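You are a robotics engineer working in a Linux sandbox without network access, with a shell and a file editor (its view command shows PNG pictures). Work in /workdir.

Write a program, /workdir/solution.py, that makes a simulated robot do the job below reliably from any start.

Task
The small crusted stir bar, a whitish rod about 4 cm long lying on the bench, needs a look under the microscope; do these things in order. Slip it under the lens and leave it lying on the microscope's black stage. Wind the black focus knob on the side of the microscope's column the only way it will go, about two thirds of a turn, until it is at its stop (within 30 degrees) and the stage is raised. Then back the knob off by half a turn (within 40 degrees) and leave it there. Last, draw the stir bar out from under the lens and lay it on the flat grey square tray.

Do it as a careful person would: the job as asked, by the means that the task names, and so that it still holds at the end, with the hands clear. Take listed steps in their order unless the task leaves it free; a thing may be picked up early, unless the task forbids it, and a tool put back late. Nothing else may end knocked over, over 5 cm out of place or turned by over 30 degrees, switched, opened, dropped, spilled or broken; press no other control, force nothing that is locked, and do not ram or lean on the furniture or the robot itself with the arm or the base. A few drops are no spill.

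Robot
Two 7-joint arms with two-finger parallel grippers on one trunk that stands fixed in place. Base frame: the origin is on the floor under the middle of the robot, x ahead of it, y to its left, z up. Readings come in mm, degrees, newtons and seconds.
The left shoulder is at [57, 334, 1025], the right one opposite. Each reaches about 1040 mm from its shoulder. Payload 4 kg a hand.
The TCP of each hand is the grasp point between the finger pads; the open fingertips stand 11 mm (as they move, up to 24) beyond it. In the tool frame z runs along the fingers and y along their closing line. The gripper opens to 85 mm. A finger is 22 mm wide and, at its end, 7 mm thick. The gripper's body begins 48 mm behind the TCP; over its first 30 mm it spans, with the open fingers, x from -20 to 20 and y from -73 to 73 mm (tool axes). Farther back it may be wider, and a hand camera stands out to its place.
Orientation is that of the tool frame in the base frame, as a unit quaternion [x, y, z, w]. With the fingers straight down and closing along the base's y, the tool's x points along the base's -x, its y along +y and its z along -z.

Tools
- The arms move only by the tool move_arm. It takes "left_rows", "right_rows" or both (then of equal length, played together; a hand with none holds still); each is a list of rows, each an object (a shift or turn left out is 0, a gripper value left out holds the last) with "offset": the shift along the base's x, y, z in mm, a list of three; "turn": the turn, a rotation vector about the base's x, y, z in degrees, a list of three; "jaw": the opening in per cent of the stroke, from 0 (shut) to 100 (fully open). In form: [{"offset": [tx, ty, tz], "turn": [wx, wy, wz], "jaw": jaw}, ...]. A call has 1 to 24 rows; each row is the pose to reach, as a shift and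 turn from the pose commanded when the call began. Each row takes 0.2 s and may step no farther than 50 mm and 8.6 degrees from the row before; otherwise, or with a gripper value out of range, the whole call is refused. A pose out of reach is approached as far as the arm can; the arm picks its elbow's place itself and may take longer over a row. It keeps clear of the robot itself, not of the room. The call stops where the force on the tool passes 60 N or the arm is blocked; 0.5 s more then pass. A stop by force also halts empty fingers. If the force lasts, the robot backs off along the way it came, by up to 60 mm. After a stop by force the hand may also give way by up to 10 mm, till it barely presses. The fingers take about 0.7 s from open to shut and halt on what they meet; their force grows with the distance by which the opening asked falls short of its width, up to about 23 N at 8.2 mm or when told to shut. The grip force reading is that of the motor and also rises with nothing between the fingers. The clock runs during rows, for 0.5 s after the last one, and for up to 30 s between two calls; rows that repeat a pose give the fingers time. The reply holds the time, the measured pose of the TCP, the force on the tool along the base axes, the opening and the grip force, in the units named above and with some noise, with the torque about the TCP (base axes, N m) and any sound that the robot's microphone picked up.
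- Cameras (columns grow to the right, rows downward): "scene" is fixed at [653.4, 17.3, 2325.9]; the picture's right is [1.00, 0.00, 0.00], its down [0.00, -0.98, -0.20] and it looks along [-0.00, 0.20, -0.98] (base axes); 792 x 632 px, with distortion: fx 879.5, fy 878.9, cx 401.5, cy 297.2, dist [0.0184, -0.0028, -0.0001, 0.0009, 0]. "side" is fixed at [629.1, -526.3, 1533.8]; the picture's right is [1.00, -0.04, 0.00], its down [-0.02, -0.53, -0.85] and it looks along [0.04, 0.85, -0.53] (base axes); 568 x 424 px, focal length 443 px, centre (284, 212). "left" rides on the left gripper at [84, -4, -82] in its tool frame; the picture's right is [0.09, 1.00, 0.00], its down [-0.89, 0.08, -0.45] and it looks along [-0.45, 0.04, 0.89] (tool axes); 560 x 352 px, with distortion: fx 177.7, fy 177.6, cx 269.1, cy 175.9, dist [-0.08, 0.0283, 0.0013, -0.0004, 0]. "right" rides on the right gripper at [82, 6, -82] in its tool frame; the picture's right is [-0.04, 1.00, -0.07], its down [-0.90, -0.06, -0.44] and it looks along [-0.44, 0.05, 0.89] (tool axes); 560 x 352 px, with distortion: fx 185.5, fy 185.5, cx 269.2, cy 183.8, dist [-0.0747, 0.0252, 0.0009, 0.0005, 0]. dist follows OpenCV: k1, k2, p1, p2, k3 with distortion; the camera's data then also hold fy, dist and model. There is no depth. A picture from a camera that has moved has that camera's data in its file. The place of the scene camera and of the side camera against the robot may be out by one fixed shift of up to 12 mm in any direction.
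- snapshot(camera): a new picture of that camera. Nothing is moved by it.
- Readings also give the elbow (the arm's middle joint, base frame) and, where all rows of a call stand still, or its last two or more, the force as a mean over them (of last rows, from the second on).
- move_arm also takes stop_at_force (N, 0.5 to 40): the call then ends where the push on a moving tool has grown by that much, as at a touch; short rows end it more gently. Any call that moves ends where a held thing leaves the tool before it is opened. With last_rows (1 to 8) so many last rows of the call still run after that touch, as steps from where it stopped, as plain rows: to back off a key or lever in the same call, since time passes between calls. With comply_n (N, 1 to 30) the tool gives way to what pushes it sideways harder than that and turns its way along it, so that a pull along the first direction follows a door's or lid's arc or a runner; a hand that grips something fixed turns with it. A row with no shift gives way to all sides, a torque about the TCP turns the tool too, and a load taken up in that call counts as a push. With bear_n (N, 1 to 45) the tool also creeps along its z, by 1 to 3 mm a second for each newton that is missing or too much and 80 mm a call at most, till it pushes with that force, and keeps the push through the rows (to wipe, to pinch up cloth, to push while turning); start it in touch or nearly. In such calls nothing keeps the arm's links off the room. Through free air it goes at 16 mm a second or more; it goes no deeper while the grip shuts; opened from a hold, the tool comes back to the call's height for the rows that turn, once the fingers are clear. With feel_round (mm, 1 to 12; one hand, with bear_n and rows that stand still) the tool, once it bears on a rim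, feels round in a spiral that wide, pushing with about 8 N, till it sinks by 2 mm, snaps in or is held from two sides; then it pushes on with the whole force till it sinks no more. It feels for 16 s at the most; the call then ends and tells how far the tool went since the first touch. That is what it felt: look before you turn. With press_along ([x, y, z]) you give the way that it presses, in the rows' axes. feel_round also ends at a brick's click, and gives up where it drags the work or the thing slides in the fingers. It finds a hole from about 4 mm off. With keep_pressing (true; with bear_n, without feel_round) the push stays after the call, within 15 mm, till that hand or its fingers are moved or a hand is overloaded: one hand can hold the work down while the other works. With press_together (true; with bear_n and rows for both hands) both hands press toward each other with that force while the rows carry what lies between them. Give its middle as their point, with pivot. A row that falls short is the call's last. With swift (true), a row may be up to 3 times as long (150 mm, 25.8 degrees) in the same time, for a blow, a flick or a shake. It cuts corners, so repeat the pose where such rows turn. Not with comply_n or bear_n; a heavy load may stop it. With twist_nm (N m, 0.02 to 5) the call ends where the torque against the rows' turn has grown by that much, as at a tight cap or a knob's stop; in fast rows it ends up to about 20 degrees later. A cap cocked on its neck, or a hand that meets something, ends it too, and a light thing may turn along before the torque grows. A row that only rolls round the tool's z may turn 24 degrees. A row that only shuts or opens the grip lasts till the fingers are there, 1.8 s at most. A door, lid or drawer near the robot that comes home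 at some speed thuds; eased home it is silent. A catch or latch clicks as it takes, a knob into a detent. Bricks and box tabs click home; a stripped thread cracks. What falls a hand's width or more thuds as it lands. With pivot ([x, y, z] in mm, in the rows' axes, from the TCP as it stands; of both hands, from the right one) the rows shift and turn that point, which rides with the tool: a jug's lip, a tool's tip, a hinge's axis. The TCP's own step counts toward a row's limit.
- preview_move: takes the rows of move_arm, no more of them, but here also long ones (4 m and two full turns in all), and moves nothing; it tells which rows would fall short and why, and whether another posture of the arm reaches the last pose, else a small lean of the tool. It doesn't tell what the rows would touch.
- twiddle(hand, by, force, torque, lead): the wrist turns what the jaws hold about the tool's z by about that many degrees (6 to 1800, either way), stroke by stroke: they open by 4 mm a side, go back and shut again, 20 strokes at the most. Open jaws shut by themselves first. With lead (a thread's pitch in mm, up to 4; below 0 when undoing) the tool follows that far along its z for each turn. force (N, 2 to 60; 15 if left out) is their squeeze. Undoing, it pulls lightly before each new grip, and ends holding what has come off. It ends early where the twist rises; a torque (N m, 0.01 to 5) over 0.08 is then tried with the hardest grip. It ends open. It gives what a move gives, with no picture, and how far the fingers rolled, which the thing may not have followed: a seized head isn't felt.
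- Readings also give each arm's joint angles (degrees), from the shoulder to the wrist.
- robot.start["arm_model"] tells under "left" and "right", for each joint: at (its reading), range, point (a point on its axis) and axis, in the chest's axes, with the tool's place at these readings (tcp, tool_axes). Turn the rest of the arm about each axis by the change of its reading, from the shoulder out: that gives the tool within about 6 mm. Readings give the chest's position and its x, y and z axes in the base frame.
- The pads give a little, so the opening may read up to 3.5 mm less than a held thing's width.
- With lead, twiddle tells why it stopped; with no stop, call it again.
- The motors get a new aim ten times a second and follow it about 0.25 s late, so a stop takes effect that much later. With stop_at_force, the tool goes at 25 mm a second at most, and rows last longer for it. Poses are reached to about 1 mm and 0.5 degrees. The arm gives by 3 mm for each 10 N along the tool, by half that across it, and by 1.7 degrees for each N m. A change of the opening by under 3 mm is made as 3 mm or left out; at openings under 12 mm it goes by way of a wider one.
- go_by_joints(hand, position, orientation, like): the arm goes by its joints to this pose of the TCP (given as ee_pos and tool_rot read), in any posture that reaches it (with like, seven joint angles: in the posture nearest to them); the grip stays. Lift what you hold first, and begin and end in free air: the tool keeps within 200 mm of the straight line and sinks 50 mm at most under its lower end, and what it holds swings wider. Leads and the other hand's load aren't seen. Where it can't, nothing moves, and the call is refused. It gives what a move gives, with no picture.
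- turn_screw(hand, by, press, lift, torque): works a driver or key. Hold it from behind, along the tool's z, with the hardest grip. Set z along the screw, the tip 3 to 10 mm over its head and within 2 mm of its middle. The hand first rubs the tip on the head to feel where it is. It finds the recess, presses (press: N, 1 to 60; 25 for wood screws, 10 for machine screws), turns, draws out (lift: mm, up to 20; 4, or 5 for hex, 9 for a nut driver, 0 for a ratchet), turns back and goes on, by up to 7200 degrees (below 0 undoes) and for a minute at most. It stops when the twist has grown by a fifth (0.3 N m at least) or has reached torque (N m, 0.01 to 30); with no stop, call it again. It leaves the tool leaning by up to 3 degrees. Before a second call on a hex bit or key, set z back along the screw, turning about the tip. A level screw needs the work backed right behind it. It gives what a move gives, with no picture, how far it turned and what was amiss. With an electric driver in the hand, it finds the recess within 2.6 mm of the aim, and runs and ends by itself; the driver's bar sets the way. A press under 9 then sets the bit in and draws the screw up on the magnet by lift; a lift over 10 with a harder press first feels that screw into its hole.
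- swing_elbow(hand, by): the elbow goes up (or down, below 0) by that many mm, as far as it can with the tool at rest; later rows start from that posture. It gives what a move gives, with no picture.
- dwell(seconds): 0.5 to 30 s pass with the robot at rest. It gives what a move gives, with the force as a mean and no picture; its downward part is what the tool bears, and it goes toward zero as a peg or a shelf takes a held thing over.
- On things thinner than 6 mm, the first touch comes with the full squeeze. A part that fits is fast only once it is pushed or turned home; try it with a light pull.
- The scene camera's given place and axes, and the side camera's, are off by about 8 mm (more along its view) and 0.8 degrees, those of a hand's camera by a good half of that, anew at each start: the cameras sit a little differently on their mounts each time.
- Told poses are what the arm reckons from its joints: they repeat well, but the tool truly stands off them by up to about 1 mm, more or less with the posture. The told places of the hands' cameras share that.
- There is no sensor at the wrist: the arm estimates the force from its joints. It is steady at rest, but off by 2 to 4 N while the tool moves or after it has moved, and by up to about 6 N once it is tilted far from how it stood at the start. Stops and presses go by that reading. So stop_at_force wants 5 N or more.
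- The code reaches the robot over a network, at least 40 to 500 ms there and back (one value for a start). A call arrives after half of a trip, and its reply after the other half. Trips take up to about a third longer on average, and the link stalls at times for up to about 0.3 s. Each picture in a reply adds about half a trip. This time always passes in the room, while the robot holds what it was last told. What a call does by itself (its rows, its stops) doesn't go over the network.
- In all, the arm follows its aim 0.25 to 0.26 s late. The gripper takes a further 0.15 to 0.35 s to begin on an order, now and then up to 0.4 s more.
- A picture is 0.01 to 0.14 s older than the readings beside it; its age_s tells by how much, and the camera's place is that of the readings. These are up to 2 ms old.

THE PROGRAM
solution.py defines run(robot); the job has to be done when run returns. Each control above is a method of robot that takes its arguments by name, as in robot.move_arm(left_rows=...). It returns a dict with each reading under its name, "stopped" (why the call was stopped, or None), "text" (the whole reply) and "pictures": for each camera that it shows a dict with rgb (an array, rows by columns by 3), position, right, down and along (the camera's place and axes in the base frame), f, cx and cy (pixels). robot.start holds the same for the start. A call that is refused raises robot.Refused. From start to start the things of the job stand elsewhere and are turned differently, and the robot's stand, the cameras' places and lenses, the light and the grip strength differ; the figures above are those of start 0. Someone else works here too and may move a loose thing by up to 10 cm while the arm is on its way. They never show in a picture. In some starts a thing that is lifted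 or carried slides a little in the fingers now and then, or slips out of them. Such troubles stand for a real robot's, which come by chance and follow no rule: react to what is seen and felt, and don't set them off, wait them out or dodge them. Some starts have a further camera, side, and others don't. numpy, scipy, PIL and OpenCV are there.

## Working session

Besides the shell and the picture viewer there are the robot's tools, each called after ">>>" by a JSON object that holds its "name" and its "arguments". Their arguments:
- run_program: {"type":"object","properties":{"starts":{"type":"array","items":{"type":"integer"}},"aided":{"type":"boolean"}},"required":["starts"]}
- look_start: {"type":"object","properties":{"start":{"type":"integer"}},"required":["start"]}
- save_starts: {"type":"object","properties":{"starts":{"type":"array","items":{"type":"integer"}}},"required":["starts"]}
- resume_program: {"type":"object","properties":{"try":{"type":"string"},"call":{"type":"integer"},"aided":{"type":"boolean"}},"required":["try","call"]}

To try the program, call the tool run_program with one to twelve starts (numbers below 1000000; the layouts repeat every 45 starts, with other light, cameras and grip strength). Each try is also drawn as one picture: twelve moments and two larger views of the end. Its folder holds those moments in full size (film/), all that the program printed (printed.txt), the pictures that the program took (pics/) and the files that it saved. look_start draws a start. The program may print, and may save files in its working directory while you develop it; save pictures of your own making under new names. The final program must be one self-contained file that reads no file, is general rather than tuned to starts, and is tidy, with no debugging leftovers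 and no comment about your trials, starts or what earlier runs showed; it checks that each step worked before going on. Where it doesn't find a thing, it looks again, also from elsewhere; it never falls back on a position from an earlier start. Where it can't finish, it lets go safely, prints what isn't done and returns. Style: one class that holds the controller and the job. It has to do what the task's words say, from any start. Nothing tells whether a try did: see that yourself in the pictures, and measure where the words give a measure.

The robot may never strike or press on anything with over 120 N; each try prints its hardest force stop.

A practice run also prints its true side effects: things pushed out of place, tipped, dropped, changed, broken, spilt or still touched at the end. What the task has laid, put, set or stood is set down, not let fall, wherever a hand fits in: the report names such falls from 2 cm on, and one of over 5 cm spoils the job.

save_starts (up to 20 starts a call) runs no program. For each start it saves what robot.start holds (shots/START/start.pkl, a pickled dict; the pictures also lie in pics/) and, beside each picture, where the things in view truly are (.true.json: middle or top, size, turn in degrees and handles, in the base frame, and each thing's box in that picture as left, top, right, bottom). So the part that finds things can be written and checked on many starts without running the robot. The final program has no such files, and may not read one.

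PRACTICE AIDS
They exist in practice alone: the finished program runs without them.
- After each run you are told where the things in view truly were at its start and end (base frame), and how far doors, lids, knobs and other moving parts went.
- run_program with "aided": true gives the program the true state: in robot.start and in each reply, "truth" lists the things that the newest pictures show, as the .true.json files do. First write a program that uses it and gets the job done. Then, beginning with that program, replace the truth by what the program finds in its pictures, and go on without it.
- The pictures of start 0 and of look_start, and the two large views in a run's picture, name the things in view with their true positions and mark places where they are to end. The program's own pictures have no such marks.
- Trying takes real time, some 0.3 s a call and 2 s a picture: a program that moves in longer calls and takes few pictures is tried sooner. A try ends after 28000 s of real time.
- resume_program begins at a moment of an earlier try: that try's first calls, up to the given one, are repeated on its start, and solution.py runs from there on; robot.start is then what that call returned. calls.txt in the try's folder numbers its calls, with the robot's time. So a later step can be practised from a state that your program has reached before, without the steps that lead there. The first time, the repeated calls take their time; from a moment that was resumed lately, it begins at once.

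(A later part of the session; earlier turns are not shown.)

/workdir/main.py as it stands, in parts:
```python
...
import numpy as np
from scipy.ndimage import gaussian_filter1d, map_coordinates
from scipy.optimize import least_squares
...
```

```bash
cd /workdir && sed -n 840,1241p main.py
```

```text
        taken, seen = find_clutter(self.overview, self.cells)
        doubtful = (taken | ~seen) & (self.inset(self.cells) > 0)
        doubtful &= np.linalg.norm(self.cells - self.on_bench(self.scope), axis=2) > 350
        cores = distance_transform_edt(doubtful, MAP_STEP) > 75
        self.leeway = distance_transform_edt(~cores, MAP_STEP) - 75
        self.map_heights([self.overview])

    def map_heights(self, views):
        """Work out from new pictures how high things other than the bar and the microscope may stand."""
        ring = np.abs((self.cells - self.tray[0]) @ turn_about(UP, self.tray[1])).max(2)
        standing = (self.inset(self.cells) > 8) & (ring > TRAY_SIDE / 2 + 14)
        standing &= (np.abs(self.local(self.cells)[..., :2]) > [120, 152]).any(2)
        if self.bar:
            standing &= (np.abs((self.cells - self.bar[0]) @ turn_about(UP, self.bar[1]))[..., :2] > [34, 19]).any(2)
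        self.heights = np.where(np.abs(ring - TRAY_SIDE / 2) < 4, 7.0, -np.inf)
        for low, high in itertools.pairwise((2, 10, 20, 35, 55, 85, 130, 200)):
            level = self.cells + low * UP
            taken, seen = np.array([find_clutter(view, level) for view in views]).swapaxes(0, 1)
            standing &= (taken | ~seen).all(0) & (seen.any(0) | find_clutter(self.overview, level)[0])
            self.heights[standing] = high

    def spot_bar(self, view, near, half):
        """The bar's foot and heading as a picture shows them on the level of near, or None."""
        bars = find_bars(view, near + BAR_WIDTH / 2 * UP, half, 1.0)
        return (bars[0][1] - BAR_WIDTH / 2 * UP, bars[0][2]) if bars and bars[0][0] > 0.75 else None

    def inspect(self, place):
        """Look for the bar from above this place; two views tell how high it lies."""
        hand, views, lines = self.hand, [], []
        for aside in (-42, 42):
            heading = heading_of(place - self.shoulder(hand))
            poses = [(self.on_bench(place) + turn_about(UP, heading) @ [-back, aside, 200], attitude(heading, tilt))
                     for back in (80, 140, 30, 200, 280) for tilt in (60, 45, 30, 80)]
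            pose = next((pose for pose in poses if self.posture(hand, *pose) is not None
                         and self.room(*pose, FULLY_OPEN)[0] > 30), None)
            if pose is None:
                return False
            self.travel(hand, *pose)
            self.set_jaws(hand, FULLY_OPEN)
            views.append(self.look(hand))
            bar = self.spot_bar(views[-1], place, 60 if lines else 160)
            if bar is None:
                return False
            place, eye = bar[0], camera_pose(views[-1])[0] - BAR_WIDTH / 2 * UP
            lines.append((place, (eye - place) / (eye - place)[2]))
        apart, slant = np.subtract(*lines)
        height = -apart @ slant / (slant @ slant)
        self.bar = np.mean([foot + way * height * (height > 8) for foot, way in lines], axis=0), bar[1]
        self.map_heights(views + [self.look("scene")])
        return True

    def inspect_stage(self):
        """Look for the bar on the stage from in front of it, and round either side of the lens."""
        hand, middle = self.hand, self.under_lens()
        tcp, axes = self.approach(middle, self.choose_heading(middle, LOW_GRIP), LOW_GRIP)[0]
        for aside in (0, -60, 60):
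            self.travel(hand, tcp + aside * axes[:, 1], axes)
            self.set_jaws(hand, FULLY_OPEN)
            bar = self.spot_bar(self.check_microscope(hand), middle, 95)
            if bar and self.is_on(bar[0], "stage"):
                self.bar = bar
                return True
        return False

    def likely_places(self):
        """Where the bar may be: where it last was, where the room's cameras show one, or anywhere."""
        if self.last_seen is not None:
            if np.linalg.norm(self.local(self.last_seen)[:2]) < 110:
                yield self.scope[:3]
            yield self.on_bench(self.last_seen)
        self.take_overview()
        middle = self.point([0, -250, BAR_WIDTH / 2 - STAGE_HEIGHT])
        for view in [self.look(camera) for camera in self.room_cameras]:
            places = [place for _, place, _ in find_bars(view, middle, SEARCH_HALF, 2.0) if self.is_in_work_area(place)]
            yield from map(self.on_bench, places[:2])
        yield self.scope[:3]
        for x, y in ((0, -220), (-220, -150), (-170, -400), (100, -380), (-350, -330), (220, -130), (-200, 50)):
            yield self.point([x, y, -STAGE_HEIGHT])

    def find_bar(self):
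        for place in self.likely_places():
            if self.inspect_stage() if self.is_on(place, "stage") else self.inspect(place):
                return
        raise RuntimeError("the stir bar is nowhere to be seen")

    # ------------------------------------------------------------ handling the bar

    def holding(self, foot, heading, grip, back=0.0, height=0.0):
        """The tool's pose that holds the bar lying at foot, or a pose behind and above that."""
        axes = attitude(heading, grip.tilt)
        tip = foot - (grip.short + back) * direction(heading) + height * UP
        return tip - axes @ [-FINGER_WIDTH / 2, 0, fingertip(grip.width)], axes

    def approach(self, foot, heading, grip):
        """The tool's poses on its way to hold the bar at foot: far off, for a look, and just above."""
        way = ((110, 25), (42, 9), (0, 4.5)) if self.is_on(foot, "stage", "base") else ((0, 115), (10, 35), (0, 10))
        return [self.holding(foot, heading, grip, back, height) for back, height in way]

    def awkwardness(self, foot, heading, grip):
        """A cost of holding the bar so, for strained joints and things in the way; inf if impossible."""
        opening, poses = grip.width + PLAY, self.approach(foot, heading, grip)
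        postures = [self.posture(self.hand, *pose) for pose in poses]
        if any(joints is None for joints in postures) or self.room(*poses[0], FULLY_OPEN)[0] < 10:
            return np.inf
        bodies = [body for name, body in MICROSCOPE.items() if name not in ("stage", "base") or not self.is_on(foot, name)]
        clouds = [self.hand_cloud(*pose, opening) for pose in poses[1:] + [self.holding(foot, heading, grip)]]
        room = gap(self.local(np.vstack(clouds + [(clouds[0] + clouds[1]) / 2])), bodies)
        if room < 2.5:
            return np.inf
        strain = (np.abs(np.abs(postures)[:, 3:] - [75, 0, 0, 0]) - [50, 110, 85, 110]).clip(0).sum(1).max()
        mishaps = sum(np.linalg.norm(tcp - foot) < 160 and axes[:, 2] @ poses[0][1][:, 2] > 0.98 for tcp, axes in self.mishaps)
        hits = np.sum(self.height(clouds[2].T) < self.read_map(self.heights, clouds[2]))
        overhang = max(-30 - self.read_map(self.leeway, clouds[2]).min(), 0)
        clutter = 0 if self.is_on(foot, "stage") else 3 * np.sqrt(hits) + overhang / 10
        return strain / 8 + 4 * mishaps + clutter + max(12 - room, 0) / 3

    def crookedness(self, foot, heading):
        """A cost of a low hand that doesn't point the way of its arm."""
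        return (wrap(heading - heading_of(foot - self.shoulder(self.hand))) / 45) ** 2

    def choose_heading(self, foot, grip):
        """The easiest heading of the hand for laying the bar at foot; on the stage, rather from its front."""
        cost, heading = min(
            (self.awkwardness(foot, heading, grip) + self.crookedness(foot, heading)
             + self.is_on(foot, "stage") * (wrap(heading - self.scope[3] - 90) / 26) ** 2, heading)
            for heading in heading_of(foot - self.shoulder(self.hand)) + np.arange(-90, 91, 5))
        if cost == np.inf:
            raise RuntimeError("there is no way to lay the stir bar there")
        return heading

    def choose_grip(self, for_lens):
        """The easiest way to take the bar, as (aim, heading, grip); only a low hand fits under the lens.

        Fingers that come askew meet the bar where it lies and turn it into line as they shut.
        """
        foot, along = self.bar
        on_stage, options = self.is_on(foot, "stage"), []
        for grip, half_turn, skew in itertools.product(GRIPS, (0, 180), range(-32, 33, 8)):
            by_ends = grip.width == BAR_LENGTH
            if (on_stage or grip.tilt >= LOW_GRIP.tilt) and (abs(skew) <= 8 or on_stage and not by_ends):
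                heading = along + 90 * by_ends + half_turn + skew
                aim = foot + (grip.short + 4) * (direction(heading) - direction(heading - skew)) * on_stage
                cost = self.awkwardness(aim, heading, grip) + abs(skew) / 5 + by_ends * (6 + abs(skew))
                cost += self.crookedness(foot, heading) * np.cos(np.radians(grip.tilt))
                if grip.tilt > LOW_GRIP.tilt:
                    cost += 2.5 if for_lens else 0.7
                else:
                    cost += (LOW_GRIP.tilt - grip.tilt) / 6 + max(grip.short - LOW_GRIP.short, 0) / 3
                options.append((cost, aim, heading, grip))
        cost, *choice = min(options, key=lambda option: option[0])
        if cost == np.inf:
            self.bar = None
            raise RuntimeError("there is no way to take hold of the stir bar")
        return choice

    def touch_down(self, floor, ease):
        """Lower the hand until it feels the surface at about this height, and ease off."""
        hand = self.hand
        self.way_back[hand].append(self.pose(hand))
        for _ in range(3):
            tcp, axes = self.pose(hand)
            height = tcp[2] + axes[2] @ [-FINGER_WIDTH / 2, 0, fingertip(self.opening(hand))] - floor
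            felt = self.move(hand, tcp - (height + 10) * UP, axes, step=0.8, stop_at_force=6)
            if felt and height - (tcp - self.pose(hand)[0])[2] < 6:
                self.move(hand, self.pose(hand)[0] + ease * UP, axes)
                return
        self.mishaps.append(self.pose(hand))
        raise RuntimeError("the fingers felt no surface where it should be")

    def look_again(self, foot, along):
        """How far the bar lies from this place and heading, seen from close by, unless the lens hides it."""
        view = self.look(self.hand)
        seen = self.spot_bar(view, foot, 45)
        axis = foot + np.outer(np.arange(-30, 31, 5), direction(along))
        if hidden_by(MICROSCOPE["lens"], self.local(camera_pose(view)[0]), self.local(axis), margin=4).any():
            seen = foot, along
        if seen is None or np.linalg.norm(seen[0] - foot) > 9 or abs(wrap(seen[1] - along, 180)) > 14:
            raise RuntimeError("the stir bar isn't where it was")
        return seen[0] - foot, wrap(seen[1] - along, 180)

    def pick(self, for_lens):
        """Take the bar up from where it lies."""
        hand, (aim, heading, grip) = self.hand, self.choose_grip(for_lens)
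        bar, self.bar, self.last_seen = self.bar, None, aim
        poses = self.approach(aim, heading, grip)
        self.travel(hand, *poses[0])
        self.set_jaws(hand, grip.width + PLAY)
        self.enter(hand, *poses[1])
        shift, turn = self.look_again(*bar)
        self.taken_from = aim + shift, heading + turn
        self.enter(hand, *self.approach(*self.taken_from, grip)[2])
        lengthening = fingertip(grip.width) - fingertip(grip.width + PLAY)
        self.touch_down(aim[2], 0.8 + lengthening * np.sin(np.radians(grip.tilt)))
        self.set_jaws(hand, 0)
        if abs(self.opening(hand) - grip.width) > 3.5:
            self.mishaps.append(self.pose(hand))
            self.set_jaws(hand, grip.width + PLAY)
            raise RuntimeError("the fingers missed the stir bar")
        self.grip, self.laid = grip, False
        if not self.is_on(aim, "stage", "base"):
            del self.way_back[hand][1:]
        self.withdraw(hand)
        self.grip = grip._replace(tilt=max(grip.tilt, LOW_GRIP.tilt))

    def lay(self, foot, heading):
        """Set the held bar down at foot, let go, and see where it lies."""
        hand, poses = self.hand, self.approach(foot, heading, self.grip)
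        self.enter(hand, *poses[1])
        self.enter(hand, *poses[2])
        self.touch_down(foot[2], 0.6)
        self.grip, self.last_seen, self.laid = None, foot, True
        self.set_jaws(hand, self.opening(hand) + PLAY + 2)
        self.withdraw(hand, keep=1)
        self.bar = self.spot_bar(self.look(hand), foot, 45)
        self.withdraw(hand)

    def carry(self, foot):
        """Bring the held bar to the start of its way down to foot; gives the hand's heading."""
        heading = self.choose_heading(foot, self.grip)
        self.travel(self.hand, *self.approach(foot, heading, self.grip)[0])
        return heading

    def put_down(self):
        """Lay the bar, if held, before the microscope where a low hand can take it, or else where it was."""
        if self.grip is None:
            return
        options = [(12.0, *self.taken_from)]
        for x, y, aside in itertools.product(range(-260, 141, 40), range(-350, -189, 40), (-25, 0, 25)):
            foot = self.point([x, y, -STAGE_HEIGHT])
            along = heading_of(foot - self.shoulder(self.hand)) + aside
            if self.inset(foot) > 70 and np.linalg.norm(foot - self.tray[0]) > TRAY_SIDE:
                cost = self.awkwardness(foot, along, LOW_GRIP) + np.hypot(x + 100, y + 230) / 100 + abs(aside) / 50
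                options += [(cost + self.awkwardness(foot, heading, self.grip), foot, heading)
                            for heading in ((along - 90, along + 90) if self.grip.width == BAR_LENGTH else (along,))]
        _, foot, heading = min(options, key=lambda option: option[0])
        self.travel(self.hand, *self.approach(foot, heading, self.grip)[0])
        self.lay(foot, heading)

    def fetch(self, for_lens, is_there):
        """Get the bar into the hand, unless it lies where it is wanted and was set down there, not let fall."""
        if self.grip is None:
            if self.bar is None:
                self.find_bar()
            if not (self.laid and is_there(self.bar[0])):
                self.pick(for_lens)
        return self.grip is not None

    def put_under_lens(self):
        def is_there(foot):
            return np.linalg.norm(foot - self.under_lens()) < 8

        def advance():
            if not self.fetch(True, is_there):
                return True
            if self.grip.tilt > LOW_GRIP.tilt:
                self.put_down()
            else:
                heading = self.carry(self.under_lens())
                self.check_microscope(self.hand)
                self.lay(self.under_lens(), heading)
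            return False

        self.attempt(advance)

    def put_on_tray(self):
        def is_there(foot):
            if self.is_on(foot, "stage"):
                return False
            self.take_overview()
            return np.linalg.norm(foot - self.tray[0]) < (TRAY_SIDE - BAR_LENGTH) / 2 - 10

        def advance():
            if not self.fetch(False, is_there):
                return True
            foot = self.tray[0]
            heading = self.carry(foot)
            if any(map(self.spot_tray, map(self.look, self.room_cameras))) and np.linalg.norm(self.tray[0] - foot) > 15:
                raise RuntimeError("the tray isn't where it was")
            self.lay(foot, heading)
            return False

        self.bar = None
        self.take_overview()
        self.attempt(advance)

    # ------------------------------------------------------------ the focus knob

    def knob_pose(self, slant, turn, back=0.0):
        """The right tool's pose that pinches the knob's rim aslant, turned about the knob's axis."""
        c, s, _ = direction(slant)
        axes = turn_about(UP, self.scope[3]) @ turn_about([-1, 0, 0], turn) @ [[s, 0, -c], [c, 0, s], [0, -1, 0]]
        return self.point(KNOB) - axes @ [-6, 0, fingertip(KNOB_WIDTH) - 6 + back], axes

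    def plan_strokes(self):
        """Choose the slant at which the hand can turn farthest about the knob's axis."""
        bodies = [body for name, body in MICROSCOPE.items() if name not in ("knob", "stem")] + [RAISED_STAGE]

        def fits(slant, turn):
            pose = self.knob_pose(slant, turn)
            return self.posture("right", *pose, nods=[1]) is not None and all(
                gap(self.local(self.hand_cloud(*pose, opening)), bodies) > 3 for opening in (KNOB_WIDTH, KNOB_OPENING))

        options = []
        for slant in range(16, 61, 3):
            runs = itertools.groupby(range(-16, 50, 4), functools.partial(fits, slant))
            sweeps = [list(turns) for good, turns in runs if good]
            options += [(np.ptp(turns) - slant / 2, slant, turns[0], turns[-1]) for turns in sweeps if len(turns) > 3]
        if not options:
            raise RuntimeError("the focus knob is out of reach")
        _, self.slant, *self.sweep = max(options)

    def reach_knob(self):
        """Bring the open right hand round the knob."""
        self.park(["left"])
        if not self.survey("right"):
            raise RuntimeError("the right hand doesn't see the microscope well")
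        self.plan_strokes()
        turn = np.mean(self.sweep)
        self.travel("right", *self.knob_pose(self.slant, turn, 130), nods=[1])
        self.set_jaws("right", KNOB_OPENING)
        self.check_microscope("right")
        self.enter("right", *self.knob_pose(self.slant, turn, 30))
        self.enter("right", *self.knob_pose(self.slant, turn))
        self.turn = turn

    def leave_knob(self):
        self.turn = None
        self.set_jaws("right", KNOB_OPENING)
        self.withdraw("right")

    def read_knob(self, turned):
        """How far the knob is wound after the hand has turned it so; its pointer, if seen, has the last word."""
        self.wound += turned
        angle = read_pointer(self.look("right"), self.scope[:3], turn_about(UP, self.scope[3]))
        if angle is not None:
            if self.pointer is None:
                self.pointer = angle - self.wound
            error = wrap(angle - self.pointer - self.wound)
            self.wound += error if abs(error) < 60 else 0.0
        return self.wound

    def stroke(self, angle):
        """Pinch the knob, turn it by up to this angle, let go, and see whether it followed."""
        low, high = self.sweep
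        angle = np.clip(angle, low - high, high - low)
        begin, axis = (low + high - angle) / 2, -direction(self.scope[3])
        turns = np.linspace(self.turn, begin, int(abs(begin - self.turn) / 5) + 2)
        if self.follow("right", [self.knob_pose(self.slant, turn) for turn in turns[1:]]):
            raise RuntimeError("the right hand was held up at the knob")
        before = self.read_knob(0.0)
        self.set_jaws("right", 0)
        if abs(self.opening("right") - KNOB_WIDTH) > 6:
            raise RuntimeError("the fingers missed the knob")
        (tcp, axes), knob = self.pose("right"), self.point(KNOB)
        turns = [turn_about(axis, part) for part in np.linspace(0, angle, int(abs(angle) / 3) + 3)[1:]]
        self.follow("right", [(knob + turn @ (tcp - knob), turn @ axes) for turn in turns], twist_nm=0.7)
        turned = turn_vector(self.pose("right")[1] @ axes.T) @ axis
        self.turn = begin + turned
        self.set_jaws("right", KNOB_OPENING)
        self.stalls = self.stalls + 1 if (self.read_knob(turned) - before) / angle < 0.3 else 0

    def work_knob(self, next_angle):
        """Turn the knob stroke by stroke for as long as next_angle asks for one."""
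        def advance():
            try:
                if self.turn is None:
                    self.reach_knob()
                for _ in range(40):
                    angle = next_angle()
                    if angle is None:
                        return True
                    self.stroke(angle)
                    if self.stalls == 2:
                        break
                raise RuntimeError("the knob doesn't follow the hand")
            except RuntimeError:
                self.leave_knob()
                raise

        self.stalls = 0
        self.attempt(advance)

    def wind_knob(self):
        def next_angle(way):
            to_go = KNOB_RANGE - way * self.wound
            is_at_stop = self.stalls >= (1 if to_go < 12 else 3) or to_go < -60
            return None if is_at_stop else way * max(to_go - 6, 14)

        for way in (1, -1):
            self.work_knob(functools.partial(next_angle, way))
            if way * self.wound > 40:
                return
        raise RuntimeError("the focus knob won't turn")

    def back_knob_off(self):
        goal = self.wound - 180 * np.sign(self.wound)
        self.work_knob(lambda: goal - self.wound if abs(goal - self.wound) > 8 else None)
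        self.leave_knob()


def run(robot):
    StirBarJob(robot).run()
```

```bash
cd /workdir && cat hooks.py && cat mock.py && cat t8.py && cat t1.py && cat tr.sh && cat lg.py && cat ed.py
```

```text
# ======================= development hooks
import pickle, time, sys, traceback
np.set_printoptions(precision=1, suppress=True, linewidth=220)
_LOG = []; _TRUTH = {}; _LINES = []; _print = print
def _say(*a): _LINES.append(' '.join(map(str, a)))
def print(*a):
    _say('##', *a)
    if a[0] != 'Done:' or 'tray' in a[1] and 'lay' in a[1]: _print(*a)
def _upd(rep):
    tr = rep.get('truth')
    if tr:
        if isinstance(tr, dict): tr = tr.get('things', [])
        for t in tr: _TRUTH[t['name']] = t
def _who():
    names = [f.name for f in traceback.extract_stack() if not f.name.startswith(('_', '<'))]
    names = names[len(names) - 1 - names[::-1].index('run') + 1:] if 'run' in names else names
    return '/'.join(n for n in names if n not in ('attempt', 'advance', 'follow', 'fetch', 'work_knob'))
_call0 = StirBarJob.call
def _call(self, control, **a):
    try:
        return _call0(self, control, **a)
    finally:
        r = self.readings; _upd(r)
        if control not in ('snapshot', 'dwell'):
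            h = a.get('hand') or ('left' if 'left_rows' in a else 'right')
            extra = ''
            if 'like' in a: extra = ' dq %.0f' % np.abs(self.joints(h) - a['like']).max()
            tail = r['text'].split('chest axes')[-1].split('\n', 1)[1:]
            _say('  %5.1f %s %s' % (r['t'], h[0], _who()), self.pose(h)[0], 'F', np.array(r[h + '_contact_force']), 'T', np.round(r[h + '_ft_torque'], 2).tolist(), 'w', r[h + '_gripper_width'],
                  'q', self.joints(h).round().astype(int), 'ez %d' % r[h + '_elbow'][2], extra, (r['stopped'] or (tail[0] if tail and 'truth' not in tail[0] else ''))[:110])
StirBarJob.call = _call
_look0 = StirBarJob.look
def _look(self, camera):
    v = _look0(self, camera)
    _LOG.append(dict(tag=_who(), cam=camera, view={k: (x.copy() if isinstance(x, np.ndarray) else x) for k, x in v.items() if k not in ('colour', 'grey', 'clear')},
                     clear=v['clear'].astype(bool), scope=None if self.scope is None else self.scope.copy(), truth=dict(_TRUTH), t=self.readings['t'],
                     state={k: x for k, x in self.readings.items() if k not in ('pictures', 'text', 'truth')}))
    _say('  look', len(_LOG) - 1, camera, _who())
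    return v
StirBarJob.look = _look
def _trace(name, show, owner=None):
    f = getattr(owner, name) if owner else globals()[name]
    def _g(*a, **k):
        t0 = time.process_time(); out = f(*a, **k); _say('  ' + name, show(a, out), '(%.1fs)' % (time.process_time() - t0)); return out
    if owner: setattr(owner, name, _g)
    else: globals()[name] = _g
_trace('fit_microscope', lambda a, o: f'{len(a[0])} {o[0]} share {o[1]:.2f} mount {a[0][0]["mount"]}')
_trace('find_bars', lambda a, o: [(round(float(b[0]), 2), b[1].round(1).tolist(), round(b[2])) for b in o[:3]])
_trace('find_trays', lambda a, o: [(round(float(b[0]), 2), b[1].round().tolist(), round(b[2])) for b in o[:3]])
_trace('read_pointer', lambda a, o: (o, _TRUTH.get('microscope focus knob', {}).get('now')))
_trace('choose_grip', lambda a, o: o, StirBarJob)
_trace('choose_heading', lambda a, o: o, StirBarJob)
_trace('plan_strokes', lambda a, o: (a[0].slant, a[0].sweep), StirBarJob)
_trace('stroke', lambda a, o: 'asked %.0f wound %.0f stalls %d' % (a[1], a[0].wound, a[0].stalls), StirBarJob)
_MAPS = []
_trace('map_heights', lambda a, o: (_MAPS.append((a[0].cells[0,0], a[0].heights.astype(np.float16), a[0].leeway.astype(np.float16))), a[0].bar)[1], StirBarJob)
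def run(robot):
    _upd(robot.start)
    try:
        job = StirBarJob(robot)
        EXPERIMENT(job) if 'EXPERIMENT' in globals() else job.run()
    finally:
        for e in _LOG: e['view']['rgb'] = cv2.imencode('.png', e['view']['rgb'])[1]; e['clear'] = cv2.imencode('.png', e['clear'].astype(np.uint8))[1]
        open('trace.txt', 'w').write('\n'.join(_LINES) + '\n')
        pickle.dump(dict(log=_LOG, maps=_MAPS), open('log.pkl', 'wb'))
"""Kinematic stand-in for the robot: checks the planning alone."""
import sys, types, time, pickle, main
from main import *
from geo import load, truth
np.set_printoptions(precision=0, suppress=True, linewidth=200)
class Fake:
    class Refused(Exception): pass
    def __init__(s, st): s.start = st
class Mock(StirBarJob):
    def __init__(self, s, jitter=None):
        st, t = load(s), truth(s)
        super().__init__(Fake(st))
        self.T = np.append(t['microscope stage']['top'], t['microscope stage']['yaw'])
        b = t['crusted stir bar']; self.B = np.array([*b['centre'][:2], self.T[2] - 130]), b['yaw']
        k = t['slide tray']; self.R = np.array([*(k.get('centre') or k['top'])[:2], self.T[2] - 126]), k['yaw']
        self.views = {c: StirBarJob.look(self, c) for c in self.room_cameras}
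        for v in self.views.values(): fit_microscope([v], self.T, 0, 10, (20, 12, 6, 3))
        self.E = find_bench_edge(self.views['scene'], self.T[:3] - 130 * UP)
        self.notes, self.path, self.qmax, self.flips, self.calls, self.width = [], [], np.zeros(7), 0, 0, 0
        if jitter: jitter(self)
    def put(self, h, tcp, axes, q):
        self.readings[h + '_ee_pos'] = tcp; self.readings[h + '_tool_rot'] = Rotation.from_matrix(axes).as_quat(); self.readings[h + '_joint angles'] = q
        if self.scope is not None: self.qmax = np.maximum(self.qmax, np.abs(q))
    def call(self, control, **a):
        if control == 'go_by_joints':
            self.calls += 1
            h = a['hand']; q0, q = self.joints(h), np.array(a['like']); p0 = self.pose(h)[0]; p1 = np.array(a['position'])
            P = np.array([self.reckon(h, x)[0] for x in np.linspace(q0, q, 12)])
            d = p1 - p0; u = ((P - p0) @ d / (d @ d + 1e-9)).clip(0, 1); off = np.linalg.norm(P - p0 - u[:, None] * d, axis=1).max(); sink = min(p0[2], p1[2]) - P[:, 2].min()
            if off > 170 or sink > 40: self.notes.append(f'LEG off {off:.0f} sink {sink:.0f}')
            self.path.append((h, P, self.grip is not None))
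            if self.grip and self.inset(P).min() < -10: self.notes.append('overfloor %d' % self.inset(P).min())
            self.put(h, p1, Rotation.from_quat(a['orientation']).as_matrix(), q)
        if control == 'move_arm':
            h = 'left' if 'left_rows' in a else 'right'; r = a[h + '_rows'][-1]
            if 'jaw' in r: self.readings[h + '_gripper_width'] = max(r['jaw'] * .85, self.width)
            if 'offset' in r:
                p, A = self.pose(h); p = p + r['offset']; A = turn_about(r['turn'], 1) @ A
                q = self.posture(h, p, A); q0 = self.joints(h)
                if q is None: self.notes.append('row unreachable'); q = q0
                alt = q.copy(); alt[[4, 6]] += 180; alt[5] *= -1
                q = min((q0 + wrap(x - q0) for x in (q, alt)), key=lambda x: np.linalg.norm(x - q0))
                self.put(h, p, A, q)
    def go(self, h, tcp, axes, *a):
        q0 = self.joints(h); n = self.calls; self.tests = 0; super().go(h, tcp, axes, *a); q = self.joints(h)
        if abs(q[4] - q0[4]) > 120: self.flips += 1
        if self.tests > 1: self.notes.append('det%d' % self.tests)
    def choose_route(self, h, a, b):
        r = super().choose_route(h, a, b); self.tests = 1 + [x.shape == r.shape and np.allclose(x, r) for x in routes(a, b)].index(True); return r
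    def look(self, c): return self.views.get(c)
    def spot_microscope(self, v): self.scope = self.T; return True
    def spot_tray(self, v): self.tray = self.R; return True
    def spot_bar(self, v, near, half): return self.B if np.linalg.norm(near - self.B[0]) < half else None
    def map_heights(self, views): super().map_heights(list(self.views.values()))
    def touch_down(self, floor, ease): pass
    def check_microscope(self, h): pass
    def look_again(self, *a): return np.zeros(3), 0
    def choose_grip(self, f):
        o = super().choose_grip(f); self.width = o[2].width
        self.notes.append('%s%d(%.0f)' % ('E' if o[2].width > 9 else 'S', o[2].tilt, self.awkwardness(*o))); return o
    def lay(self, foot, heading):
        self.notes.append('lay%s(%.0f)' % (self.local(foot)[:2].round().astype(int).tolist(), self.awkwardness(foot, heading, self.grip))); self.B = foot, heading + 90 * (self.grip[0] > 9); return super().lay(foot, heading)
    def stroke(self, angle):
        for t in self.sweep: self.follow('right', [self.knob_pose(self.slant, t)])
        raise StopIteration
    def wind_knob(self):
        self.reach_knob(); self.notes.append(f'knob {self.slant} {self.sweep} q{self.joints("right")[4:]}')
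        try: self.stroke(0)
        except StopIteration: pass
    def back_knob_off(self): pass
def trial(s, jitter=None):
    j = Mock(s, jitter); keep = dict(vars(main)); eye = [0]
    main.fit_microscope = lambda *a: (j.T, 1.0)
    main.find_bench_edge = lambda *a: j.E
    main.find_bars = lambda *a: [(1.1, j.B[0] + 4 * UP, j.B[1])]
    main.camera_pose = lambda v, e=None: keep['camera_pose'](v, e) if v else (j.pose(j.hand)[0], None)
    main.print = lambda *a: a[0] != 'Done:' and j.notes.append('!!' + ' '.join(a)[:70])
    try: j.run()
    finally: vars(main).update(keep)
    return j
def one(s):
    t0 = time.process_time(); j = trial(s)
    pickle.dump((j.path, j.T, j.E), open(f'my/path{s}.pkl', 'wb'))
    return f'{s} {j.hand[0]} n{j.calls} f{j.flips} {j.qmax[4:]} ' + ' '.join(j.notes) + ' %.0fs' % (time.process_time() - t0)
if __name__ == '__main__':
    from multiprocessing import Pool
    cv2.setNumThreads(1)
    for r in Pool().imap(one, [int(a) for a in sys.argv[1:]] or range(45)): print(r[:260])
from mock import *
def prep(s):
    j=Mock(s); j.scope=j.T; j.edge=j.E
    before=j.point([0,-300,0]); j.hand=min(HANDS,key=lambda h:np.linalg.norm(before-j.shoulder(h))-50*HANDS[h]); j.take_overview(); return j
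def one(s):
    j=prep(s); h=j.choose_heading(j.T[:3],LOW_GRIP); out=[f'{s} heading {wrap(h-j.T[3]-90):.0f}']; t0=time.process_time(); n=0
    for y in (52,44,36,28,20,10,-10,-40):
        row=f'{y:4d}'
        for x in (-60,-45,-30,-15,0,15,30,45,60):
            j.bar=j.point([x,y,0]),h; n+=1
            try:
                a,hd,g=StirBarJob.choose_grip(j,False); row+=f' {g.tilt:2d}/{g.short:2d}/{wrap(hd-h,180):3.0f}'
            except RuntimeError: row+='     -    '
        out.append(row)
    return '\n'.join(out)+f'  {(time.process_time()-t0)/n:.1f}s'
if __name__=='__main__':
    from multiprocessing import Pool
    for r in Pool().imap(one,[int(a) for a in sys.argv[1:]]): print(r)
import sys,time
from main import *
from geo import load,truth
np.set_printoptions(precision=1,suppress=True,linewidth=200)
def mk(p,cam):
    v=dict(p);v['camera']=cam;v['mount']=np.zeros(6);v['colour']=neutral_colours(p['rgb']);v['grey']=v['colour'].mean(2)
    c=np.zeros(v['grey'].shape,np.float32);c[3:-3,3:-3]=1;v['clear']=c;return v
if __name__=='__main__':
  cam=sys.argv[1];ims=[]
  for s in range(int(sys.argv[2]),int(sys.argv[3])):
    t0=time.time();st=load(s);t=truth(s);v=mk(st['pictures'][cam],cam)
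    p=np.append(t['microscope stage']['top'],t['microscope stage']['yaw'])
    foot=p[:3]-[0,0,130];e=find_bench_edge(v,foot)
    c=foot+turn_about(UP,p[3])@[0,-250,0]
    ok=lambda b:e is None or e[1]-10<b[1]@e[0]<foot@e[0]+100
    B=[b for b in find_bars(v,c+[0,0,4],600,2) if ok(b)]
    Tr=[b for b in find_trays(v,c+[0,0,5],600,3) if ok(b)]
    tb=t['crusted stir bar'];tt=t['slide tray'];tt=np.array(tt.get('top',tt.get('centre')))
    print(s,'B',[(round(float(b[0]),2),int(np.linalg.norm((b[1]-tb['centre'])[:2]))) for b in B[:3]],'T',[(round(b[0],2),int(np.linalg.norm((b[1]-tt)[:2]))) for b in Tr[:3]],'%.1fs'%(time.time()-t0))
#!/bin/bash
sed 's/put_under_lens\///; s/put_on_tray\///; s/wind_knob\///; s/back_knob_off\///; s/  */ /g; s/ T \[[^]]*\]//; s/\[ /[/g; s/ ([0-9.]*s)//; s/np.float64//g' runs/$1/trace.txt | cut -c1-${2:-190}
import pickle,cv2,numpy as np,main
from main import *
from mont import mont
np.set_printoptions(precision=2,suppress=True,linewidth=200)
def log(run):
    D=pickle.load(open(f'/workdir/runs/{run}/log.pkl','rb'))
    for e in D['log']:
        v=e['view'];v['rgb']=cv2.imdecode(v['rgb'],1);v['clear']=cv2.imdecode(e['clear'],0).astype(np.float32)
        v['colour']=neutral_colours(v['rgb']);v['grey']=v['colour'].mean(2)
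    return D['log']
def maps(run): return pickle.load(open(f'/workdir/runs/{run}/log.pkl','rb'))['maps']
def pic(v,k=1,gamma=.7,mask=True):
    im=(255*(v['rgb'][...,::-1]/255.)**gamma).astype(np.uint8);im=cv2.resize(im,None,fx=k,fy=k,interpolation=cv2.INTER_CUBIC)
    if mask:
        c,_=cv2.findContours(cv2.resize(v['clear'],None,fx=k,fy=k).astype(np.uint8),cv2.RETR_LIST,cv2.CHAIN_APPROX_NONE);cv2.drawContours(im,c,-1,(255,128,0),1)
    return im
def dots(im,px,k,col=(0,0,255),r=1):
    for p in px: cv2.circle(im,tuple(((p+.5)*k-.5).round().astype(int).tolist()),r,col,-1)
def sheet(run,idx,cols=3,w=660,flip=True):
    L=log(run);ims=[]
    for i in idx:
        im=pic(L[i]['view'],2)
        ims.append(im[::-1,::-1].copy() if False else im)
    mont(ims,'my/v.png',cols,w,[f"{i} {L[i]['tag'][-30:]}" for i in idx])
s = open('/workdir/main.py').read()
def rep(a, b):
    global s
    assert s.count(a) == 1, (s.count(a), a)
    s = s.replace(a, b)
def between(a, b, new):
    global s
    assert s.count(a) == 1, (s.count(a), a)
    i = s.index(a); j = s.index(b, i + len(a))
    s = s[:i] + new + s[j:]
def save(): open('/workdir/main.py', 'w').write(s)
```

```bash
cd /workdir && sed -i 's/^from scipy.ndimage import gaussian_filter1d, map_coordinates/from scipy.ndimage import distance_transform_edt, gaussian_filter1d, map_coordinates/' main.py && export OMP_NUM_THREADS=1 OPENBLAS_NUM_THREADS=1; timeout 560 python3 t8.py 0 19 6 25
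```

```text
0 heading -0
  52 21/ 4/ -8 15/ 4/-24 15/ 4/-32     -         -         -     15/ 4/ 32 15/ 4/ 24 21/ 4/  8
  44 28/ 4/ -8 21/ 4/-24 15/ 4/-32     -     15/12/  0     -     15/ 4/ 32 21/ 4/ 24 28/ 4/  8
  36 15/ 4/  0 15/ 4/-16 15/ 4/-16 15/12/-32 15/ 4/  0 15/12/ 32 15/ 4/ 16 15/ 4/ 16 15/ 4/  0
  28 15/ 4/  0 15/ 4/ -8 15/ 4/ -8 15/12/ -8 21/ 4/  0 15/12/  8 15/ 4/  8 15/ 4/  8 15/ 4/  0
  20 21/ 4/  0 21/ 4/  0 15/ 4/  0 15/ 4/ -8 21/ 4/  0 15/ 4/  8 15/ 4/  0 21/ 4/  0 21/ 4/  0
  10 21/ 4/  0 21/ 4/  0 28/ 4/  0 15/ 4/  0 28/ 4/  0 15/ 4/  0 28/ 4/  0 21/ 4/  0 21/ 4/  0
 -10 28/ 4/  0 28/ 4/  0 28/ 4/  0 28/ 4/  0 28/ 4/  0 28/ 4/  0 28/ 4/  0 28/ 4/  0 28/ 4/  0
 -40 28/ 4/  0 28/ 4/  0 28/ 4/  0 28/ 4/  0 28/ 4/  0 28/ 4/  0 28/ 4/  0 28/ 4/  0 28/ 4/  0  0.3s
19 heading -0
  52 21/ 4/ -8 15/ 4/-24 15/ 4/-32     -         -         -     15/ 4/ 32 15/ 4/ 24 21/ 4/  8
  44 28/ 4/ -8 21/ 4/-24 15/ 4/-32     -     15/12/  0     -     15/ 4/ 32 21/ 4/ 24 28/ 4/  8
  36 15/ 4/  0 15/ 4/-16 15/ 4/-16 15/12/-32 15/ 4/  0 15/12/ 32 15/ 4/ 24 15/ 4/ 16 15/ 4/  0
  28 15/ 4/  0 15/ 4/ -8 15/ 4/ -8 15/12/ -8 21/ 4/  0 15/12/  8 15/ 4/  8 15/ 4/  8 15/ 4/  0
  20 21/ 4/  0 21/ 4/  0 15/ 4/  0 15/ 4/ -8 21/ 4/  0 15/ 4/  8 15/ 4/  0 21/ 4/  0 21/ 4/  0
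  10 21/ 4/  0 21/ 4/  0 28/ 4/  0 15/ 4/  0 28/ 4/  0 15/ 4/  0 21/ 4/  0 21/ 4/  0 21/ 4/  0
 -10 28/ 4/  0 28/ 4/  0 28/ 4/  0 28/ 4/  0 28/ 4/  0 28/ 4/  0 28/ 4/  0 28/ 4/  0 28/ 4/  0
 -40 28/ 4/  0 28/ 4/  0 28/ 4/  0 28/ 4/  0 28/ 4/  0 28/ 4/  0 28/ 4/  0 28/ 4/  0 28/ 4/  0  0.3s
6 heading 9
  52 28/ 4/-16 15/ 4/-24     -         -         -     15/12/ 32 21/ 4/ 24 21/ 4/ 16 15/ 4/  0
  44 28/ 4/-16 15/ 4/-24 15/12/-32     -     15/12/-16 15/ 4/ 32 15/ 4/ 24 21/ 4/ 16 21/ 4/  0
  36 15/ 4/ -8 15/ 4/-16 15/12/-24     -     15/ 4/ -8 15/ 4/ 32 15/ 4/  8 15/ 4/  8 28/ 4/  0
  28 15/ 4/ -8 15/ 4/-16 15/12/ -8 15/12/-24 21/ 4/ -8 15/12/  0 15/ 4/  0 15/ 4/  0 28/ 4/  8
  20 15/ 4/  0 15/ 4/  0 15/ 4/ -8 15/12/  0 15/ 4/  0 15/ 4/  0 21/ 4/  0 21/ 4/  0 21/ 4/  0
  10 21/ 4/  0 21/ 4/  0 21/ 4/  0 15/ 4/  0 21/ 4/  0 21/ 4/  0 28/ 4/  0 21/ 4/  0 21/ 4/  0
 -10 28/ 4/  0 28/ 4/  0 28/ 4/  0 28/ 4/  0 28/ 4/  0 28/ 4/  0 28/ 4/  0 28/ 4/  0 28/ 4/  0
 -40 28/ 4/  0 28/ 4/  0 28/ 4/  0 28/ 4/  0 28/ 4/  0 28/ 4/  0 28/ 4/  0 28/ 4/  0 28/ 4/  0  0.3s
25 heading 3
  52 28/ 4/ -8 15/ 4/-24 15/ 4/-32     -         -         -     15/ 4/ 32 15/ 4/ 16 15/ 4/  8
  44 28/ 4/ -8 15/ 4/-24 15/ 4/-32     -         -     15/12/ 32 15/ 4/ 24 15/ 4/ 16 28/ 4/  0
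  36 15/ 4/  0 15/ 4/-16 15/ 4/-24     -     15/12/ -8 15/ 4/ 32 15/ 4/ 16 15/ 4/  8 15/ 4/  0
  28 15/ 4/  0 15/ 4/ -8 15/12/  0 15/12/-16 21/ 4/  0 15/12/  8 15/ 4/  8 15/ 4/  0 15/ 4/  0
  20 21/ 4/  0 15/ 4/  0 15/ 4/  0 15/12/  0 21/ 4/  0 15/ 4/  8 21/ 4/  0 21/ 4/  0 21/ 4/  0
  10 21/ 4/  0 21/ 4/  0 21/ 4/  0 15/ 4/  0 28/ 4/  0 15/ 4/  0 28/ 4/  0 21/ 4/  0 21/ 4/  0
 -10 28/ 4/  0 28/ 4/  0 28/ 4/  0 28/ 4/  0 28/ 4/  0 28/ 4/  0 28/ 4/  0 28/ 4/  0 28/ 4/  0
 -40 28/ 4/  0 28/ 4/  0 28/ 4/  0 28/ 4/  0 28/ 4/  0 28/ 4/  0 28/ 4/  0 28/ 4/  0 28/ 4/  0  0.3s
```

```bash
cd /workdir; ls runs | tail -20
```

```text
006_start16
006_start4
006_start6
007_start1
007_start12
007_start25
007_start6
008_start4
009_start11
009_start19
009_start25
009_start6
010_start109
010_start115
010_start117
010_start123
010_start131
010_start90
010_start96
010_start97
```

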